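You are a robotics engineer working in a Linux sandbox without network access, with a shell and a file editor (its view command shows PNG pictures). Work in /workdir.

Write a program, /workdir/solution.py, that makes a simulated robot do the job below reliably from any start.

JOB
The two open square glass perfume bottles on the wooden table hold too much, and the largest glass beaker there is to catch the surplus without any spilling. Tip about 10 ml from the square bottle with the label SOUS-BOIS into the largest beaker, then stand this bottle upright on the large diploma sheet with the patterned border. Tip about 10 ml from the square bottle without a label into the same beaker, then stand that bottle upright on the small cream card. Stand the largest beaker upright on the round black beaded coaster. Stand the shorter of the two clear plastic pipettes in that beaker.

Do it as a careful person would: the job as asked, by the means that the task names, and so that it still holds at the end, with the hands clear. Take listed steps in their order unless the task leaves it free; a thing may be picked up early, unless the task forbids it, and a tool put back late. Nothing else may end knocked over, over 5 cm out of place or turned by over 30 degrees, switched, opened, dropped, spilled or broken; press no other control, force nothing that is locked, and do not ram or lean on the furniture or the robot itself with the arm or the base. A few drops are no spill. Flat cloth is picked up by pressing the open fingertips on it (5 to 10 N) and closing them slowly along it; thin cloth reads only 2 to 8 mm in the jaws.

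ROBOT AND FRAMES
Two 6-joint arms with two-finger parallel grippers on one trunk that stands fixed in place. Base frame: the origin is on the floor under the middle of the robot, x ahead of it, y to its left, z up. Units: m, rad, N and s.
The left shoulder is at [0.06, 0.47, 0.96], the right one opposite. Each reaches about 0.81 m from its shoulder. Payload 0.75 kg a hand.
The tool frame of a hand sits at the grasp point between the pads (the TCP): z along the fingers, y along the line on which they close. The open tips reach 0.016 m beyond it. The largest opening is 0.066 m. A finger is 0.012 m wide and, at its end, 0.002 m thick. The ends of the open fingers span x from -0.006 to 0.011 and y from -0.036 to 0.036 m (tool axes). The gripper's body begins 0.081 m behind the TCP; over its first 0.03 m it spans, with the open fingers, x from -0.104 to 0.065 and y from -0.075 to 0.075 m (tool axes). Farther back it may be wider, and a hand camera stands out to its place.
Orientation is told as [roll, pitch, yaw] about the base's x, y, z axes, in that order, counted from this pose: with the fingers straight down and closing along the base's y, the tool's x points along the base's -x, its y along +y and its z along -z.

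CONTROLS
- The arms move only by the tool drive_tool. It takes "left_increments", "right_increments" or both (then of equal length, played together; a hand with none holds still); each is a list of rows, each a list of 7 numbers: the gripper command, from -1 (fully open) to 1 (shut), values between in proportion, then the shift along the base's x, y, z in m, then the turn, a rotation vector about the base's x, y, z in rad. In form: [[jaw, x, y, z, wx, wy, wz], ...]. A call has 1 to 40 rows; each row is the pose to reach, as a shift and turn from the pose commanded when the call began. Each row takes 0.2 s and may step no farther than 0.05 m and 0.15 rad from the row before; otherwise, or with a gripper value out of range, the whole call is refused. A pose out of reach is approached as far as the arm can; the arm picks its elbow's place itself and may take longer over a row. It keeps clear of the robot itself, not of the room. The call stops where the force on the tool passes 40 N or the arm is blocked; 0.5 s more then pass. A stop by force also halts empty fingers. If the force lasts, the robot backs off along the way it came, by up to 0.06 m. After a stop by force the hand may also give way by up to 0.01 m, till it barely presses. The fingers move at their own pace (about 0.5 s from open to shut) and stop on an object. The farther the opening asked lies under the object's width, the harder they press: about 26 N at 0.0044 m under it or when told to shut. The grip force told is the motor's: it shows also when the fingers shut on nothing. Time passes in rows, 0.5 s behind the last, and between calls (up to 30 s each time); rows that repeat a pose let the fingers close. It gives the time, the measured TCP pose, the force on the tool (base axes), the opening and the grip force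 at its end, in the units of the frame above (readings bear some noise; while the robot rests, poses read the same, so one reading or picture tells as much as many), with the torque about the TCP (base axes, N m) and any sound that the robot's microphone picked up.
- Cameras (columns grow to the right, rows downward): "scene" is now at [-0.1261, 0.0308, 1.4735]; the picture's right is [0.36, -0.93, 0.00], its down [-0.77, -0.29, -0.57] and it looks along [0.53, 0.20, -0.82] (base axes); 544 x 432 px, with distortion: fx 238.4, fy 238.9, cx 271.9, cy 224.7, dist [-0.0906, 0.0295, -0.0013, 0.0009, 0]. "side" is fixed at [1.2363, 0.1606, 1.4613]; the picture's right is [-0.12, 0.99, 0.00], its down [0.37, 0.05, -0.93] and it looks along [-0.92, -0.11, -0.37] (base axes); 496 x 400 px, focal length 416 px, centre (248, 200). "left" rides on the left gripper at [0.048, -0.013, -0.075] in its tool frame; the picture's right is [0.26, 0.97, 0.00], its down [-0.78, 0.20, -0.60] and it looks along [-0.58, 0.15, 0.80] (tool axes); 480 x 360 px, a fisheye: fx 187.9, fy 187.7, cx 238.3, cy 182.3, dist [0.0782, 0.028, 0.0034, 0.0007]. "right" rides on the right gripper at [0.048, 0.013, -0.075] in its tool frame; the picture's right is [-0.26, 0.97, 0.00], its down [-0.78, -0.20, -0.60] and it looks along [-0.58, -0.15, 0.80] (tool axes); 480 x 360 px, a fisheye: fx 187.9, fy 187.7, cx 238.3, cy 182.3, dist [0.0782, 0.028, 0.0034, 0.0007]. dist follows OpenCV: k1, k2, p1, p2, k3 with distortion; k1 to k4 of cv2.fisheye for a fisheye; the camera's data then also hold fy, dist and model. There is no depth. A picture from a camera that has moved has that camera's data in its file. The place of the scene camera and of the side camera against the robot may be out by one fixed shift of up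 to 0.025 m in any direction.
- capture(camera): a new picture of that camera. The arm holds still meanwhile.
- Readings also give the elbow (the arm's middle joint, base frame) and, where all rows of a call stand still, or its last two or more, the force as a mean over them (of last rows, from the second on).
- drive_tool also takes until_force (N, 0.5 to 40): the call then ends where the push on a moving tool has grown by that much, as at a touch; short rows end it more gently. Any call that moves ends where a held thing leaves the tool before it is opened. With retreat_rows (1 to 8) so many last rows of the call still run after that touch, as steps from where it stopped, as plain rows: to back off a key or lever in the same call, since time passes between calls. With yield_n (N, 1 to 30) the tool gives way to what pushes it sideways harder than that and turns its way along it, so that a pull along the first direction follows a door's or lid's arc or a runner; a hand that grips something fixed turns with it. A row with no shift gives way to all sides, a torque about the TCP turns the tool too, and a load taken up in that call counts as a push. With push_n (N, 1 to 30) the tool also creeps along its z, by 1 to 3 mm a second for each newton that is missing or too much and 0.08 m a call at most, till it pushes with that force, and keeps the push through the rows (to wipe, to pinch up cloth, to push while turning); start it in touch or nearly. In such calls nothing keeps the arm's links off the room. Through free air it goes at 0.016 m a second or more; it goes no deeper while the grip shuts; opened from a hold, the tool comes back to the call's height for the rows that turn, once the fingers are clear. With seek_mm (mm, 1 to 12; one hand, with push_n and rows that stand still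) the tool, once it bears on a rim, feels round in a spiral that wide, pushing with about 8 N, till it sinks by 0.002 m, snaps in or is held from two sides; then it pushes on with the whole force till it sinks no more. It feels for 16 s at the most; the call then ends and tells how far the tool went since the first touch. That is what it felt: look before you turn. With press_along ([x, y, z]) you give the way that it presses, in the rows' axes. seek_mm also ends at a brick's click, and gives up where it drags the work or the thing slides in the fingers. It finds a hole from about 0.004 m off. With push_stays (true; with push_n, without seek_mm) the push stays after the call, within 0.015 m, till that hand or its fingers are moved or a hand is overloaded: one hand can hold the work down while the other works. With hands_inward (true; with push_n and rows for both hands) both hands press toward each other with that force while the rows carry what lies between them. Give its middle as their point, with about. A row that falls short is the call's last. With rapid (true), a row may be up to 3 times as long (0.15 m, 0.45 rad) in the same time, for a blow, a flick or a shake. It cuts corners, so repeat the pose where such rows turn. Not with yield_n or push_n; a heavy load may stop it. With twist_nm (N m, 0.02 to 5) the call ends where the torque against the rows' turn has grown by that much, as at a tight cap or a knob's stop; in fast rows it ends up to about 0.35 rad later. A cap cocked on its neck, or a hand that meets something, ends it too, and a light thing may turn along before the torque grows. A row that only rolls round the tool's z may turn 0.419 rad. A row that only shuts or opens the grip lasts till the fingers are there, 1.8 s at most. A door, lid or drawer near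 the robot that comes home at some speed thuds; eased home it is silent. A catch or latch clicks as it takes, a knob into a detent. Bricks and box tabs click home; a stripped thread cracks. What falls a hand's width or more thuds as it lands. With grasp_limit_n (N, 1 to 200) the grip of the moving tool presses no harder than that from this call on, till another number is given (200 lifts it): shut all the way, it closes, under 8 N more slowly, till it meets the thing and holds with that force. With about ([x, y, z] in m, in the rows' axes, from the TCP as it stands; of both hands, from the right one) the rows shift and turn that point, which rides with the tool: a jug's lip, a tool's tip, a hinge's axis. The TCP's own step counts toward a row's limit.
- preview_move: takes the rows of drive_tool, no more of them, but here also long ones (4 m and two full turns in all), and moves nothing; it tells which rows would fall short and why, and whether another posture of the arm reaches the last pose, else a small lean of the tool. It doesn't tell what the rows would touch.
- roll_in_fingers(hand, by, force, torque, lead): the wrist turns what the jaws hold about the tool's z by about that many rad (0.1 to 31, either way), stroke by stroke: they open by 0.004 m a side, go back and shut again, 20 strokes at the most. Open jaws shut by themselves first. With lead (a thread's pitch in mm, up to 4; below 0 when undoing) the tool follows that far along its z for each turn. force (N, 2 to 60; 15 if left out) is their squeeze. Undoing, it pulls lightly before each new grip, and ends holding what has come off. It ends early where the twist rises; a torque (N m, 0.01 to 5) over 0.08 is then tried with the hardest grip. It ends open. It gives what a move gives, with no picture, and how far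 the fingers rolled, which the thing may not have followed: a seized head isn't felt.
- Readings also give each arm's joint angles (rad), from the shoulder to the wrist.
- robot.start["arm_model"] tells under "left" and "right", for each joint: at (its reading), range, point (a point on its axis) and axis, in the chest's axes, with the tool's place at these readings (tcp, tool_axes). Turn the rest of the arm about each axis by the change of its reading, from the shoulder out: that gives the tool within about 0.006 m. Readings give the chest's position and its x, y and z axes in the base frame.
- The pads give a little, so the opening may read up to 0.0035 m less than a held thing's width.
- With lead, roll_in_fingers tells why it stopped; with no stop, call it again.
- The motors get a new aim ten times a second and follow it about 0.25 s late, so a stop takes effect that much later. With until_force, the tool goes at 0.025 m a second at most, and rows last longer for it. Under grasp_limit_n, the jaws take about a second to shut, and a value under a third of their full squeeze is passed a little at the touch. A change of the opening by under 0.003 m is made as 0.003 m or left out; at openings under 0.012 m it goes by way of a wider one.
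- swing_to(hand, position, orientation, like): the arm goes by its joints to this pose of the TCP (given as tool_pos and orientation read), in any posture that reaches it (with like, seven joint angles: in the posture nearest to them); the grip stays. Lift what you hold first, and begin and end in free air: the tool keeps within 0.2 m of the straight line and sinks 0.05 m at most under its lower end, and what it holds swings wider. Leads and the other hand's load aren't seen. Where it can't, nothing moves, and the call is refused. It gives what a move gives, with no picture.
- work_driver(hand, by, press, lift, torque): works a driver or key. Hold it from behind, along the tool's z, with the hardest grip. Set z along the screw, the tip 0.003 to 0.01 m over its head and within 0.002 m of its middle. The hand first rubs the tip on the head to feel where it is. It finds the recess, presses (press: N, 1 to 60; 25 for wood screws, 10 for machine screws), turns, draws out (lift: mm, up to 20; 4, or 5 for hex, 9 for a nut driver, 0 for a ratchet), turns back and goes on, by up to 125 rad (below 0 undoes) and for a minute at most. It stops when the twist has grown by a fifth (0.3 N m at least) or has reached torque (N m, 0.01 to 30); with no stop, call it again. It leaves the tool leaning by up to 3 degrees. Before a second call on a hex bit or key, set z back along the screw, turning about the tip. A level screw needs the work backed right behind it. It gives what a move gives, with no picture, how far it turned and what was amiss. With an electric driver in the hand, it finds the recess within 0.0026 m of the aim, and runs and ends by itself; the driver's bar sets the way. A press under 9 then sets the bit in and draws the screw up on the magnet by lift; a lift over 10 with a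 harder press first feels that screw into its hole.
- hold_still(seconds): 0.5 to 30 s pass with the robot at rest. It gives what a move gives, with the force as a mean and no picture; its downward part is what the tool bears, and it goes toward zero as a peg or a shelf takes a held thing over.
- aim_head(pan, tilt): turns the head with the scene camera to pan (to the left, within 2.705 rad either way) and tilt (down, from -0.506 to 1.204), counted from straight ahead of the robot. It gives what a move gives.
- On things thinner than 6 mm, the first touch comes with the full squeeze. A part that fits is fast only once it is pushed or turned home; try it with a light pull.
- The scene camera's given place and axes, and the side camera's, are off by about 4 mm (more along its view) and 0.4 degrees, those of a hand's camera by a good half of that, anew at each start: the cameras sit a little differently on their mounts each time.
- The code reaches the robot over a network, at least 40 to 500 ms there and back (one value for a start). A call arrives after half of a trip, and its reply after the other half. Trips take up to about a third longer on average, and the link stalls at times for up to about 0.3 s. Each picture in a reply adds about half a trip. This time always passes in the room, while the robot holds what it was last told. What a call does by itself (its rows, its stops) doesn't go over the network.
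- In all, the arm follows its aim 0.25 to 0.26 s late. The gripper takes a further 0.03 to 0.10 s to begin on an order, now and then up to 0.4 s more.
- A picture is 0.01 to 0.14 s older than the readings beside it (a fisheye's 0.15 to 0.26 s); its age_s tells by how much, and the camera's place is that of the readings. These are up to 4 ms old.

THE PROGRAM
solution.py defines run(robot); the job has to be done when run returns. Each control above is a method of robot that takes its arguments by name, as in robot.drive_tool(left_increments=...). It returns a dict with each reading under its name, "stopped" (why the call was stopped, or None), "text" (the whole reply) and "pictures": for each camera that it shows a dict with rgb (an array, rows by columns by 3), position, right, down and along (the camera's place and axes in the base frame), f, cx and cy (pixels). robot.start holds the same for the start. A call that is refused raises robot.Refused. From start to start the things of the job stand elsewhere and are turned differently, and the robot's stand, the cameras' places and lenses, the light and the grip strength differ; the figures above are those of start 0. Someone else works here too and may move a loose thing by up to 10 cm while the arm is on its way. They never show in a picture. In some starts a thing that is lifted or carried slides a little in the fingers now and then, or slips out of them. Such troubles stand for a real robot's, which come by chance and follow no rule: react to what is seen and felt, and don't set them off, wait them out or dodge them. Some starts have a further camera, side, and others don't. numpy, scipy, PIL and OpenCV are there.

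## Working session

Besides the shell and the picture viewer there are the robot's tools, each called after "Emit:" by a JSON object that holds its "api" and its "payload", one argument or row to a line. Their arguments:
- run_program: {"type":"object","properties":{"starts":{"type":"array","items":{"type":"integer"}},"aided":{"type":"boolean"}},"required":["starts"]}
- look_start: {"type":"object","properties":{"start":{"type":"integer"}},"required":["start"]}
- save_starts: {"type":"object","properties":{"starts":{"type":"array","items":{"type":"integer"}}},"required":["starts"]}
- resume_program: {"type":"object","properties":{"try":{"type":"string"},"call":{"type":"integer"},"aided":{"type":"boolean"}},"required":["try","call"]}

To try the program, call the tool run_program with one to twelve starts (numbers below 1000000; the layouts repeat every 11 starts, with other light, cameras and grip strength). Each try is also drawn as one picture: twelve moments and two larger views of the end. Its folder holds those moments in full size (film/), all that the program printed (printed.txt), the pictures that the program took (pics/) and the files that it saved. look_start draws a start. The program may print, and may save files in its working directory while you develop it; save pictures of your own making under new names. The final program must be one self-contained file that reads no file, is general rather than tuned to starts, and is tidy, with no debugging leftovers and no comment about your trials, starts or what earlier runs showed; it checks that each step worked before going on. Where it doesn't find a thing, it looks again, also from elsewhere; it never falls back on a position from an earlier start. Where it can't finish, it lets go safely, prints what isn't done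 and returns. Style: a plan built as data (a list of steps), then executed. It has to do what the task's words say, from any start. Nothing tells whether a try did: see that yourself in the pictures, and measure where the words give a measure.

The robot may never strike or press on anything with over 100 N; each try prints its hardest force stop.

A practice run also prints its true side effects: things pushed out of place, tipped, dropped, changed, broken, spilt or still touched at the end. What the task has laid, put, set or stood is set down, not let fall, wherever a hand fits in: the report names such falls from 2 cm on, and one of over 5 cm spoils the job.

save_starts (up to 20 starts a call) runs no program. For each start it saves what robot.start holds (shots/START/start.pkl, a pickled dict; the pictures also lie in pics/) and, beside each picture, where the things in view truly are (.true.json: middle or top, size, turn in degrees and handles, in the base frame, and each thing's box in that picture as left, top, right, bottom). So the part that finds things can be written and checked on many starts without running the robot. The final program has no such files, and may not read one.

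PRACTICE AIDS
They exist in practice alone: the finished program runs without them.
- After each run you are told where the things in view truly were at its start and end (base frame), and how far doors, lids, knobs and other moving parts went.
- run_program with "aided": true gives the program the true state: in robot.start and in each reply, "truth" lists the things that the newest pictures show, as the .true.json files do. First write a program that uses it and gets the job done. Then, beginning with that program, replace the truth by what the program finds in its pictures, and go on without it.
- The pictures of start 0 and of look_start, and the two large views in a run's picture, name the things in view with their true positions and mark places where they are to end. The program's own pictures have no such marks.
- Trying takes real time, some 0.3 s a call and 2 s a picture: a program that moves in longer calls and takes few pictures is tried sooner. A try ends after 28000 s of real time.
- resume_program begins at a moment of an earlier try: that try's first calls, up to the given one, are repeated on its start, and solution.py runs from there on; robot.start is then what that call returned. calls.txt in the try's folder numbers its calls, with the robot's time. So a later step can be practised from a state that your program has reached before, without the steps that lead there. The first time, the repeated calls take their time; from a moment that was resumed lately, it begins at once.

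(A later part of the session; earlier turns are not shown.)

```bash
cd /workdir; ls; wc -l src/*.py; cat solution.py; cat dev/build.py; cat dev/wrap.py
```

```text
dev
pics
runs
shots
solution.py
src
src_013
src_017
start0
view
   20 src/p00_head.py
   81 src/p10_geom.py
   67 src/p20_arm.py
   77 src/p30_view.py
  159 src/p35_calib.py
  249 src/p40_things.py
  153 src/p42_held.py
  135 src/p45_hull.py
  103 src/p50_hand.py
  233 src/p60_bench.py
  134 src/p70_ways.py
  224 src/p80_skills.py
  137 src/p90_run.py
 1772 total
import sys; sys.path.insert(0,'/workdir/dev')
from wrap import run
import glob,sys
src=''.join(open(f).read() for f in sorted(glob.glob('/workdir/src/p*.py')))
open('/workdir/dev/sol.py','w').write(src)
"""Development wrapper: logs calls, pictures, truth and checkpoints."""
import sol, pickle, os, sys, time, traceback, copy, numpy as np
from sol import *
np.set_printoptions(precision=3,suppress=True,linewidth=200)
NAMES={'diploma':'diploma card','card':'scent test card','coaster':'beaded black coaster','long pipette':'long plastic pipette','short pipette':'short plastic pipette','beaker':'large glass beaker','labelled bottle':'Sous-Bois perfume bottle','plain bottle':'unlabelled perfume bottle'}
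class Rec:
    def __init__(s,robot,n=0): s.r=robot; s.start=robot.start; s.Refused=robot.Refused; s.n=n; s.truth={}; s.clock=0; s.last=None
    def __getattr__(s,name):
        if name.startswith('__'): raise AttributeError(name)
        f=getattr(s.r,name)
        def g(**k):
            rep=f(**k); s.n+=1; s.clock=rep.get('clock',s.clock); s.last=rep
            if name=='capture': s.truth={t['name']:t for t in rep.get('truth') or []}
            if name=='drive_tool':
                side='left' if 'left_increments' in k else 'right'; h=[h for h in S['table'].hands if h.side==side][0]
                open('force.txt','a').write('%d %s %.3f %.1f %d\n'%(s.n,side,h.arm.inverse(told_pose(rep,side))[2]-h.arm.crook,np.linalg.norm(rep[side+'_ft_force']),bool(rep.get('stopped'))))
            if rep.get('stopped'): log('STOPPED',rep['stopped'],rep['text'][:60].replace('\n',' '))
            return rep
        return g
S=dict(t0=time.time(),pic=0,depth=0)
def log(*a):
    r=S.get('rec'); print('[%4d %5.0f %4.0f]'%(r.n,r.clock,time.time()-S['t0']),'  '*S['depth'],*a)
def deg(p): return round(float(np.degrees(bearing(p.R[:,0]))))
def short(a):
    if isinstance(a,Thing): return a.name
    if isinstance(a,Hand): return a.side
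    if isinstance(a,(float,np.floating)): return '%.3f'%a
    if isinstance(a,(int,str)): return str(a)
    if isinstance(a,list) and a and isinstance(a[0],Thing): return str([t.name for t in a])
    return ''
def traced(owner,name,after=None):
    f=getattr(owner,name)
    def g(*a,**k):
        log(name,*filter(None,map(short,a))); S['depth']+=1
        try:
            r=f(*a,**k)
            if after: after(r,*a)
            return r
        except Trouble as e: log('Trouble',e); raise
        finally: S['depth']-=1
    setattr(owner,name,g)
    if owner is sol and name in sol.ACTIONS: sol.ACTIONS[name]=g
def keep(view,tag,hand=None,**more):
    T=S['table']; n=S['pic']; S['pic']+=1
    d=dict(rgb=view.rgb,free=np.packbits(view.free),told=view.told,pose=view.pose,focal=view.focal,centre=view.centre,dist=view.dist,fisheye=view.fisheye,tag=tag,call=S['rec'].n,truth=S['rec'].truth,z=T.z,
           things={k:t.pose for k,t in T.things.items()},**more)
    if hand: d.update(side=hand.side,tool=hand.pose,lens=hand.arm.lens(),hold=hand.hold,load=hand.load and hand.load.name,gap=hand.gap)
    pickle.dump(d,open('v/%03d.pkl'%n,'wb')); return n
def held_error(hand):
    t=S['rec'].truth.get(NAMES[hand.load.name])
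    if not t: return ''
    P=hand.pose@hand.hold.inverse(); pip=hand.load.shape is SHORT_PIPETTE
    c=P.apply([0,0,0.006 if pip else hand.load.shape.height/2])
    return 'held err %s tilt %.1f true %s yaw %d true %s gap %.4f'%(np.round((np.array(t['centre'])-c)*1000,0),np.degrees(np.arccos(np.clip(-P.R[2,0] if pip else P.R[2,2],-1,1))),t['tilt'],deg(P),t['yaw'],hand.gap)
def install():
    os.makedirs('v',exist_ok=True); os.makedirs('ck',exist_ok=True)
    look,down,pres=Table.look,Table.look_down,sol.presence
    def look2(T,hand):
        v=look(T,hand)
        if T.grain:
            n=keep(v,S.get('tag','')or sys._getframe(1).f_code.co_name,hand); log('look',n,hand.side,hand.pose.p,held_error(hand) if hand.load else '')
        return v
    def down2(T):
        v=down(T); keep(v,'head'); return v
    def pres2(shape,views,pose):
        r=pres(shape,views,pose); name=[t.name for t in S['table'].things.values() if t.pose is pose]
        t=S['rec'].truth.get(NAMES[name[0]]) if name else None
        log('presence',name,'fit %.2f share %.2f'%r,'off',t and np.round((np.array(t['centre'])-pose.p)[:2]*1000)); return r
    Table.look,Table.look_down,sol.presence=look2,down2,pres2
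    def things(r,T,*a):
        log('z %.4f fence %.3f'%(T.z,T.fence),[(t.name,t.pose.p[:2],deg(t.pose)) for t in T.things.values()])
    traced(Table,'survey',things); traced(sol,'read_labels',things); traced(Table,'find',things)
    traced(sol,'take',lambda h,*a:log('took with',h.side,'pitch %.0f'%np.degrees(np.arctan2(-h.hold.R[2,2],-h.hold.R[2,0])),'gap',h.gap,h.hold.p))
    traced(sol,'set_down',lambda r,T,h,u:log('set',[(t.name,t.pose.p,deg(t.pose)) for t in T.things.values() if t.shape in GRIPS]))
    traced(Pour,'tip'); traced(Pour,'arrive',lambda r,p:log('station az %.0f'%np.degrees(p.station[0]),p.station[1],'ease %.2f backdrop %.3f'%(p.ease(STEEPEST),p.backdrop(p.station))))
    traced(sol,'shows_pipette',lambda r,*a:log(r))
    hb,ml=HeldBottle.hold,HeldBottle.millilitres
    def hb2(b,h0):
        f,h=hb(b,h0); m=h0@h.inverse(); c=0.0355*UP; log('hold fit %.2f change'%f,np.round(np.r_[(m.apply(c)-c)*1000,np.degrees(rotvec(m.R))],1),'ml',np.round([ml(b,v,h) for v in b.views],1)); return f,h
    HeldBottle.hold=hb2
    hk=HeldBeaker.hold; bs=sol.beaker_stance
    def hk2(b,h0):
        f,h=hk(b,h0); m=h0@h.inverse(); log('beaker hold fit %.2f foot moved'%f,np.round(m.p*1000,1),'turn',np.round(np.degrees(rotvec(m.R)),1))
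        if S.get('spoil'): S['spoil']-=1; log('INJECT spoiled hold'); h=Pose(0.085*UP,np.eye(3))@small_pose(np.r_[0,0,0,0.15*unit(h.p*[1,1,0])])@Pose(-0.085*UP,np.eye(3))@h
        return f,h
    def bs2(views,pose):
        r=bs(views,pose); t=S['rec'].truth.get(NAMES['beaker']); log('stance tilt %.1f'%np.degrees(np.arccos(r.R[2,2])),'views',len(views),'true',t and (t['tilt'],np.round((np.array(t['centre'])-r.apply([0,0,0.0475]))*1000))); return r
    HeldBeaker.hold=hk2; sol.beaker_stance=bs2
    for n in ('pour','stand','insert','recover','relaying','within_reach'): traced(sol,n)
    slide=Hand.slide
    def slide2(h,pose,*a,**k):
        slide(h,pose,*a,**k); e=h.pose.offset_from(pose); log('slide',h.side,k.get('touching',''),np.round(e[:3]*1000,1),np.round(np.degrees(e[3:]),1),'F',np.round(S['rec'].last[h.side+'_ft_force']))
    Hand.slide=slide2
    co=sol.attempt
    def co2(T,action,*a,**k):
        if a and len(a[0])<len(PLAN): checkpoint('step%d'%(len(PLAN)-len(a[0])-2)); log('STEP',a[0][0])
        return co(T,action,*a,**k)
    sol.attempt=co2
    dose=Pour.dose; gauge=Pour.gauge
    def gauge2(p):
        r=gauge(p); log('GAUGE %.1f'%r,p.hand.load.name,'poured %.1f'%((p.hand.load.filled or r)-r)); return r
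    Pour.gauge=gauge2
    wait=Hand.wait
    def wait2(h,s):
        wait(h,s)
        if h.load and s>1: log('reached %.1f'%np.degrees(np.arccos((h.pose@h.hold.inverse()).R[2,2])))
    Hand.wait=wait2
    init=Table.__init__
    def init2(T,*a): init(T,*a); S['table']=T
    Table.__init__=init2
def checkpoint(name):
    T=S['table']
    d=dict(call=S['rec'].n,attrs={k:v for k,v in vars(T).items() if k not in('robot','things','hands','views')},
        things={n:{k:v for k,v in vars(t).items() if k!='shape'} for n,t in T.things.items()},
        hands=[{k:(v.name if k=='load' and v else v) for k,v in vars(h).items() if k!='robot'} for h in T.hands])
    pickle.dump(d,open('ck/%s.pkl'%name,'wb')); log('checkpoint',name,'call',d['call'])
def restore(path,rec):
    d=pickle.load(open(path,'rb')); T=Table.__new__(Table); vars(T).update(d['attrs']); T.top=T.top if T.top.shape!=T.grain.known.shape else np.pad(T.top,1); T.robot=rec; rec.n=d['call']; T.views=[]; T.random=np.random.default_rng(0); T.repeats=0
    T.things={n:Thing(n,THINGS[n]) for n in THINGS}
    for n,t in T.things.items(): vars(t).update(d['things'][n])
    T.hands=[]
    for a in d['hands']:
        h=Hand.__new__(Hand); vars(h).update(a); h.robot=rec; h.load=a['load'] and T.things[a['load']]; T.hands.append(h)
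    S['table']=T; return T
def begin(robot):
    sys.stdout=open('log.txt','w',buffering=1); S['rec']=Rec(robot); S['t0']=time.time(); install(); return S['rec']
def run(robot):
    try: sol.run(begin(robot))
    except Exception: traceback.print_exc(file=sys.stdout)
    log('end')
def resume(robot,run,step,last=6):
    try:
        T=restore('/workdir/runs/%s/ck/step%d.pkl'%(run,step),begin(robot))
        for k in range(step+2,last+2):
            if not sol.attempt(T,sol.ACTIONS[PLAN[k].action],PLAN[k:]): break
        sol.attempt(T,sol.withdraw)
    except Exception: traceback.print_exc(file=sys.stdout)
    log('end')

def inject(slips=(),moves=()):
    """Test faults: slips = names dropped just after their first lift; moves = (step, name) whose believed pose is spoiled."""
    slips=list(slips); moves=list(moves); rng=np.random.default_rng(1); slide=Hand.slide
    def slide2(h,pose,*a,**k):
        if h.load and h.load.name in slips and pose.p[2]>h.pose.p[2]+0.03:
            t=h.load; slips.remove(t.name); log('INJECT slip',t.name)
            slide(h,h.pose.shifted(0.022*UP)); h.load=None; h.grip(t.grip.opening); slide(h,h.pose.backed(0.06)); h.grip(0,t.grip.force); h.load=t
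            log('empty gap',h.gap); raise Trouble('injected slip')
        slide(h,pose,*a,**k)
    Hand.slide=slide2; attempt=sol.attempt
    def attempt2(T,action,*a):
        for m in [m for m in moves if a and m[0]==len(PLAN)-len(a[0])-2]:
            t=T.things[m[1]]
            for _ in range(200):
                p=standing(t.pose.p+rng.uniform(0.05,0.1)*heading(rng.uniform(0,6.3)),t.pose.p[2],bearing(t.pose.R[:,0])+rng.uniform(-.4,.4)); pts=p.apply(t.shape.body())
                if T.inland(pts).min()>0.005 and all(o.inset(pts).max()<-0.02 for o in T.things.values() if o is not t): log('INJECT move',t.name,t.pose.p,'->',p.p); t.pose=p; break
        return attempt(T,action,*a)
    sol.attempt=attempt2
```

```bash
cd /workdir/dev; python build.py; diff sol.py sol_019.py && echo same; sed -n 1,420p sol.py
```

```text
same
"""Decant two perfume bottles into a beaker, then put bottles, beaker and pipette in their places.

The hands first survey the table. Matching the wood grain between their pictures and the head's
gives the table's height and each arm's joint offsets. Things are then found by fitting their
outlines to several pictures, and the amount poured is read from the level in the held bottle.
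"""
import heapq
import itertools
import math
from dataclasses import dataclass, replace

import cv2
import numpy as np
from scipy.ndimage import gaussian_filter1d
from scipy.signal import fftconvolve
from scipy.spatial.transform import Rotation

SIDES = ("left", "right")
UP = np.array([0.0, 0.0, 1.0])
AZIMUTHS = np.radians(np.arange(0, 360, 15))


# ---------------------------------------------------------------- geometry

def rot(vector):
    return cv2.Rodrigues(np.asarray(vector, float))[0]


def about_y(angle):
    c, s = math.cos(angle), math.sin(angle)
    return np.array([[c, 0, s], [0, 1, 0], [-s, 0, c]])


def about_z(angle):
    c, s = math.cos(angle), math.sin(angle)
    return np.array([[c, -s, 0], [s, c, 0], [0, 0, 1]])


def rotvec(matrix):
    return Rotation.from_matrix(matrix).as_rotvec()


def unit(vector):
    return vector / np.linalg.norm(vector, axis=-1, keepdims=True)


def wrap(angle, period=2 * np.pi):
    return (angle + period / 2) % period - period / 2


def heading(angle):
    return np.array([np.cos(angle), np.sin(angle), 0.0])


def bearing(vector):
    return np.arctan2(vector[1], vector[0])


def blur(image, sigma):
    return cv2.GaussianBlur(image, (0, 0), sigma)


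@dataclass(frozen=True)
class Pose:
    """A rigid frame: its origin p and its axes as the columns of R."""
    p: np.ndarray
    R: np.ndarray

    def __matmul__(self, other):
        return Pose(self.p + self.R @ other.p, self.R @ other.R)

    def inverse(self):
        return Pose(-self.R.T @ self.p, self.R.T)

    def apply(self, points):
        return np.asarray(points) @ self.R.T + self.p

    def shifted(self, shift):
        return Pose(self.p + shift, self.R)

    def backed(self, distance):
        return self.shifted(-distance * self.R[:, 2])

    def nudged(self, step):
        """Shifted by step[:3] and turned about its origin by step[3:], in the outer axes."""
        return Pose(self.p + step[:3], rot(step[3:6]) @ self.R)

    def offset_from(self, other):
        return np.r_[self.p - other.p, rotvec(self.R @ other.R.T)]

    def line_to(self, other):
        return [self.nudged(other.offset_from(self) * share) for share in np.linspace(0, 1, 13)[1:]]


def small_pose(step):
    return Pose(np.array(step[:3], float), rot(step[3:6]))


def hand_axes(azimuth, pitch):
    """Tool axes for fingers that point along azimuth, pitch below level, and close sideways."""
    return about_z(azimuth) @ about_y(pitch + np.pi / 2)


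# ---------------------------------------------------------------- arms

class Kinematics:
    """A six-joint arm with a spherical wrist, with the offsets of its joints and of its camera."""

    def __init__(self, start, side):
        model = start["arm_model"][side]
        used = [i for i, axis in enumerate(model["axis"]) if np.any(axis)]
        point, axis, at = (np.array(model[key], float)[used] for key in ("point", "axis", "at"))
        upper, fore, tool = point[2] - point[1], point[4] - point[2], np.array(model["tcp"]) - point[4]
        self.shoulder = point[1] + start["chest position"]
        self.upper, self.fore, self.tool = (float(np.linalg.norm(link)) for link in (upper, fore, tool))
        sign = np.sign([axis[0] @ UP, 1, 1, axis[3] @ fore, 1, axis[5] @ tool])
        self.crook = np.arctan2(upper @ heading(sign[0] * at[0]), upper[2]) - at[1]
        self.low, self.high = np.sort(np.array(model["range"])[used] * sign[:, None]).T
        self.mount = told_pose(start, side).inverse() @ picture_pose(start["pictures"][side])
        self.offsets, self.mount_error = np.zeros(6), np.zeros(6)

    def chain(self, q):
        """The elbow's place and the tool's pose at the joint angles q."""
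        waist = about_z(q[0])
        elbow = self.shoulder + self.upper * waist @ about_y(q[1] + self.crook)[:, 2]
        forearm = waist @ about_y(q[1] + q[2])
        axes = forearm @ about_z(q[3]) @ about_y(q[4]) @ about_z(q[5])
        return elbow, Pose(elbow + self.fore * forearm[:, 2] + self.tool * axes[:, 2], axes)

    def forward(self, q):
        return self.chain(q)[1]

    def inverse(self, pose):
        """The joint angles with the elbow up and the wrist bent forward, or None out of reach."""
        x, y, z = pose.p - self.tool * pose.R[:, 2] - self.shoulder
        cosine = (x * x + y * y + z * z - self.upper ** 2 - self.fore ** 2) / (2 * self.upper * self.fore)
        if abs(cosine) >= 1:
            return None
        bend, waist = math.acos(cosine), math.atan2(y, x)
        lean = (math.atan2(math.hypot(x, y), z)
                - math.atan2(self.fore * math.sin(bend), self.upper + self.fore * cosine))
        m = (about_z(waist) @ about_y(lean + bend)).T @ pose.R
        return np.array([waist, lean - self.crook, bend + self.crook, math.atan2(m[1, 2], m[0, 2]),
                         math.atan2(math.hypot(m[0, 2], m[1, 2]), m[2, 2]), math.atan2(m[2, 1], -m[2, 0])])

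    def comfort(self, q):
        """How far, in rad, the joints are from their ends, a straight elbow and a straight wrist."""
        return min((q - self.low).min(), (self.high - q).min(), (q[2] - self.crook - 0.4) / 2, q[4] - 0.15,
                   2.1 - abs(q[3]))

    def lens(self, error=None):
        """The camera's true pose on the tool."""
        return small_pose(self.mount_error if error is None else error) @ self.mount

    def camera(self, readings, errors=None):
        """The camera's true pose at these joint readings."""
        errors = np.r_[self.offsets, self.mount_error] if errors is None else errors
        return self.forward(readings + errors[:6]) @ self.lens(errors[6:])


def picture_pose(picture):
    u, _, vt = np.linalg.svd(np.c_[picture["right"], picture["down"], picture["along"]])
    return Pose(np.array(picture["position"], float), u @ vt)


def told_pose(reply, side):
    axes = Rotation.from_euler("xyz", reply[side + "_orientation"]).as_matrix() @ hand_axes(0, np.pi / 2)
    return Pose(np.array(reply[side + "_tool_pos"], float), axes)


# ---------------------------------------------------------------- pictures

class View:
    """One picture, its lens and the best known pose of its camera."""

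    def __init__(self, picture, arm=None):
        self.rgb, self.arm = np.ascontiguousarray(picture["rgb"]), arm
        self.told = self.pose = picture_pose(picture)
        if arm:
            self.readings = arm.inverse(self.told @ arm.mount.inverse())
            self.pose = arm.camera(self.readings)
        self.focal = [float(picture["f"]), float(picture.get("fy", picture["f"]))]
        self.centre = [float(picture["cx"]), float(picture["cy"])]
        self.dist = [float(k) for k in picture.get("dist", [0] * 5)]
        self.fisheye = picture.get("model") == "fisheye"
        self.channels = np.log(self.rgb.astype(np.float32) + 8)
        self.light, self.pale = self.channels.mean(-1), self.channels[..., 2] - self.channels[..., 0]
        self.free = np.pad(np.ones(np.subtract(self.light.shape, 4), np.uint8), 2)
        if self.fisheye:
            rows, columns = np.indices(self.light.shape)
            self.free[np.hypot(columns - self.centre[0], rows - self.centre[1]) > 0.48 * columns.shape[1]] = 0

    def pixels(self, local):
        x, y, z = np.moveaxis(local, -1, 0)
        k = self.dist
        if self.fisheye:
            r = np.hypot(x, y) + 1e-9
            t = np.minimum(np.arctan2(r, z), 1.45)
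            s = t * t
            gain = t * (1 + s * (k[0] + s * (k[1] + s * (k[2] + s * k[3])))) / r
            x, y = x * gain, y * gain
        else:
            x, y = x / np.maximum(z, 1e-3), y / np.maximum(z, 1e-3)
            s = np.minimum(x * x + y * y, 4)
            gain = 1 + s * (k[0] + s * (k[1] + s * k[4]))
            x, y = (x * gain + 2 * k[2] * x * y + k[3] * (s + 2 * x * x),
                    y * gain + 2 * k[3] * x * y + k[2] * (s + 2 * y * y))
        return np.stack([x * self.focal[0] + self.centre[0], y * self.focal[1] + self.centre[1]], -1)

    def local(self, points):
        points = np.asarray(points)
        return (points - self.pose.p.astype(points.dtype)) @ self.pose.R.astype(points.dtype)

    def project(self, points):
        return self.pixels(self.local(points)).astype(np.float32)

    def footprint(self, points, height):
        """The size on the level plane at this height that one pixel covers at the points."""
        x, y, z = np.moveaxis(points - self.pose.p.astype(np.float32), -1, 0)
        return (x * x + y * y + z * z) ** 0.75 / (self.focal[0] * max(float(self.pose.p[2] - height), 1e-3) ** 0.5)

    def hide(self, corners):
        """Mark what the convex body with these corners covers as unseen."""
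        pairs = np.array(list(itertools.combinations(corners, 2)))
        edges = np.linspace(pairs[:, 0], pairs[:, 1], 9).reshape(-1, 3)
        cv2.fillConvexPoly(self.free, cv2.convexHull(np.int32(self.project(edges))), 0)


def sample(image, pixels, method=cv2.INTER_LINEAR):
    """Values of an image at an array of pixel positions, zero outside."""
    flat = np.asarray(pixels, np.float32).reshape(-1, 2)
    padded = np.pad(flat, ((0, -len(flat) % 512), (0, 0))).reshape(-1, 512, 2)
    values = cv2.remap(image, padded, None, method)
    return values.reshape(-1, *image.shape[2:])[:len(flat)].reshape(pixels.shape[:-1] + image.shape[2:])


def level_grid(low, high, z, step):
    x, y = np.meshgrid(np.arange(low[0], high[0], step), np.arange(low[1], high[1], step), indexing="ij")
    return np.stack([x, y, np.full_like(x, z)], -1).astype(np.float32)


def hit_level(pose, rays, z):
    """Where rays, given in a camera's axes, meet the level plane at height z."""
    rays = rays @ pose.R.T
    return pose.p[:2] + rays[..., :2] * (z - pose.p[2]) / np.minimum(rays[..., 2:], -1e-3)


# ---------------------------------------------------------------- locating cameras by the table's grain

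class GrainMap:
    """The pattern of the table's top as seen from above, against which cameras are located."""
    STEP, HALF = 0.002, 12

    def __init__(self, low, high, z, views):
        self.low, self.high, self.z, self.grid = low, high, z, level_grid(low, high, z, self.STEP / 2)
        total = squares = weights = np.zeros(self.grid.shape[:2], np.float32)
        for view in views:
            grain, seen, footprint = self.grain(view, 0.8)
            weight = seen / np.maximum(footprint * 500, 0.5) ** 2
            total, squares, weights = total + weight * grain, squares + (weight * grain) ** 2, weights + weight
        self.pattern = blur(total / (weights + 1e-6), 0.9)[::2, ::2]
        self.known = weights[::2, ::2] > 0
        self.agreement = (blur(total ** 2, 8) / (blur(squares, 8) + 1e-6))[::2, ::2]

    def grain(self, view, fine):
        red, blue = np.float32(view.rgb[..., 0]), view.rgb[..., 2]
        usable = np.uint8((red > 70) & (red > 0.9 * blue) & (blue < 245))
        usable = cv2.morphologyEx(usable, cv2.MORPH_CLOSE, np.ones((3, 3), np.uint8))
        usable = cv2.erode(usable, np.ones((5, 5), np.uint8)) & view.free
        pixels, footprint = view.project(self.grid), view.footprint(self.grid, self.z)
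        seen = np.float32(sample(usable, pixels, cv2.INTER_NEAREST) * (footprint < 0.008))
        light, cover = sample(view.light, pixels, cv2.INTER_CUBIC), blur(seen, 5) + 1e-4
        detail = blur((light - blur(light * seen, 5) / cover) * seen, fine)
        contrast = np.sqrt(blur(detail ** 2, 5) / cover + 0.008 ** 2)
        return np.tanh(0.7 * detail / contrast) * seen, seen, footprint

    def correlate(self, view, reach, stride):
        """For patches of the view: their places, and how well the map matches them at each shift."""
        grain, seen, _ = self.grain(view, 1.2)
        half, size = self.HALF, 2 * self.HALF + 1
        cover = cv2.blur(seen[::2, ::2] * self.known, (size, size))
        i, j = stride * np.array(np.nonzero(cover[half:-half:stride, half:-half:stride] > 0.7))
        places = self.grid[2 * (i + half), 2 * (j + half)].astype(float)
        if not len(places):
            return places, []

        def windows(image, width):
            return np.lib.stride_tricks.sliding_window_view(image, (width, width))[i, j]

        pattern, patches = np.pad(self.pattern, reach), windows(grain[::2, ::2], size)
        energy = cv2.boxFilter(pattern ** 2, -1, (size, size), normalize=False)[half:, half:] + 10
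        match = fftconvolve(windows(pattern, size + 2 * reach), patches[:, ::-1, ::-1], "valid", axes=(1, 2))
        norm = windows(energy, 2 * reach + 1) * (np.sum(patches ** 2, (1, 2), keepdims=True) + 1)
        return places, match / np.sqrt(norm)

    def search_turn(self, view, reach=40):
        """Turn the view's camera, by up to 10 degrees about each axis, to where most patches agree."""
        steps = np.radians(np.arange(-10, 10.1, 2 / 3))
        turns = Rotation.from_rotvec(list(itertools.product(steps, steps, steps[::2]))).as_matrix()
        rows, votes, eye = np.float32(turns.transpose(1, 2, 0)), np.zeros(len(turns)), np.float32(view.pose.p)
        for place, score in zip(*self.correlate(view, reach, 18)):
            score = cv2.dilate(np.maximum(score, 0) ** 2, np.ones((3, 3), np.uint8))
            ray = np.float32(place) - eye
            turned = ray @ rows
            shift = (turned[:2] * (ray[2] / np.minimum(turned[2], -1e-3)) - ray[:2, None]) / self.STEP
            i, j = np.clip(shift + (reach + 1.5), 0, 2 * reach + 2).astype(int)
            votes += np.pad(score - score.mean(), 1)[i, j]
        if votes.any():
            view.pose = Pose(view.pose.p, turns[votes.argmax()] @ view.pose.R)

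    def matches(self, view, reach):
        """Places on the map, the view's rays that show them, and a weight matrix for each."""
        found = []
        for place, score in zip(*self.correlate(view, reach, 10)):
            i, j = divmod(int(score.argmax()), len(score))
            if score[i, j] < 0.35 or min(i, j) < 1 or max(i, j) >= 2 * reach:
                continue
            n = score[i - 1:i + 2, j - 1:j + 2].astype(float)
            mixed = (n[0, 2] + n[2, 0] - n[0, 0] - n[2, 2]) / 4
            bend = np.array([[2 * n[1, 1] - n[0, 1] - n[2, 1], mixed], [mixed, 2 * n[1, 1] - n[1, 0] - n[1, 2]]])
            if bend[0, 0] > 0 and np.linalg.det(bend) > 0.005 * np.trace(bend):
                peak = np.clip(np.linalg.solve(bend, [n[2, 1] - n[0, 1], n[1, 2] - n[1, 0]]) / 2, -1, 1)
                weight = np.linalg.cholesky(bend * n[1, 1] / (1.1 - n[1, 1])).T / 0.0005
                found.append((place[:2], place - np.r_[peak + [i - reach, j - reach], 0] * self.STEP, weight))
        if len(found) < 15:
            return None
        places, seen, weights = (np.array(column) for column in zip(*found))
        return places, view.local(seen), weights

    def locate(self, view, reach, shift, turn):
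        """Refine the view's pose, believed good to shift and turn; gives the matches that agree."""
        matched = self.matches(view, reach)
        if matched is None:
            return None
        places, rays, weights = matched

        def misfit(step):
            return np.einsum("nij,nj->ni", weights, hit_level(view.pose.nudged(step), rays, self.z) - places)

        step = robust_fit(misfit, np.repeat([shift, turn], 3), (2 * reach, reach, 3, 2, 1, 1))
        agree = np.linalg.norm(misfit(step), axis=1) < 1.5
        if agree.sum() < max(15, 0.3 * len(rays)):
            return None
        view.pose = view.pose.nudged(step)
        return places[agree], rays[agree], weights[agree]


def robust_fit(misfit, spread, scales, x=None):
    """Gauss-Newton with a prior of this spread about zero; rows beyond each round's scale fade out."""
    x = np.zeros(len(spread)) if x is None else x
    for scale in scales:
        rows = misfit(x)
        slope = np.stack([misfit(x + step) - rows for step in np.diag(spread * 1e-3)], -1) * 1e3
        weight = 1 / (1 + np.sum(rows ** 2, 1) / scale ** 2)
        slope, rows = (slope * weight[:, None, None]).reshape(-1, len(x)), (rows * weight[:, None]).ravel()
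        x = x - spread * np.linalg.solve(slope.T @ slope + np.eye(len(x)), slope.T @ rows + x / spread)
    return x


def calibrate(arms, head, views, low, high, z):
    """Fit the table's height, the head camera's pose and the arms' errors so that all views agree.

    Gives the map of the table, and the least share of an arm's views that then match it.
    """
    spread = np.r_[0.03, [0.015] * 3, [0.007] * 3,
                   np.tile([0.025, 0.003, 0.003, 0.05, 0.05, 0.05] + [0.0023] * 3 + [0.004] * 3, len(arms))]

    def errors(x, arm):
        return x[7:].reshape(-1, 12)[arms.index(arm)]

    def camera(x, view):
        return view.arm.camera(view.readings, errors(x, view.arm)) if view.arm else view.told.nudged(x[1:7])

    grain, x = GrainMap(low, high, z, [head]), np.zeros(len(spread))
    for view in [head, *views]:
        view.pose = view.told
    for view in views:
        grain.search_turn(view)
        grain.locate(view, 6, 0.015, 0.03)
    for scales in (100, 30, 10, 3, 1, 0.7), (2, 1, 0.7):
        matched = {view: grain.locate(view, 4, 0.004, 0.008) for view in [head, *views]}
        matched = {view: matches for view, matches in matched.items() if matches}
        if any(sum(view.arm is arm for view in matched) < 3 for arm in arms):
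            return grain, 0
        places = np.concatenate([places for places, _, _ in matched.values()])
        weights = np.concatenate([weights * min(1, 5 / len(weights) ** 0.5) for _, _, weights in matched.values()])
        cell = np.unique(places, axis=0, return_inverse=True)[1].ravel()
        trust = np.sum(weights ** 2, (1, 2))

        def misfit(x):
            hits = np.concatenate([hit_level(camera(x, view), matches[1], z + x[0])
                                   for view, matches in matched.items()])
            middle = np.transpose([np.bincount(cell, trust * axis) / np.bincount(cell, trust) for axis in hits.T])
            return np.einsum("nij,nj->ni", weights, hits - middle[cell])

        x = robust_fit(misfit, spread, scales, x)
        for view in [head, *views]:
            view.pose = camera(x, view)
        grain = GrainMap(low, high, z + x[0], matched)
    for arm in arms:
        arm.offsets, arm.mount_error = np.split(errors(x, arm), 2)
    located = [view for view in views if grain.locate(view, 3, 0.001, 0.002)]
    share = min(np.mean([view in located for view in views if view.arm is arm]) for arm in arms)
    return GrainMap(low, high, grain.z, [head, *located]), share


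# ---------------------------------------------------------------- finding things

def rounded_box(length, width, radius):
    turn = np.linspace(0, 2 * np.pi, 72, endpoint=False) + np.pi / 72
    return (np.sign(np.cos(turn)) * (length / 2 - radius) + 1j * np.sign(np.sin(turn)) * (width / 2 - radius)
            + radius * np.exp(1j * turn))


def spouted_rim(radius, spout):
    turn = np.linspace(-np.pi, np.pi, 72, endpoint=False)
    return (radius + spout * np.exp(-(turn / 0.3) ** 2)) * np.exp(1j * turn)


def dropper(length, bulb_length, bulb, stem):
```

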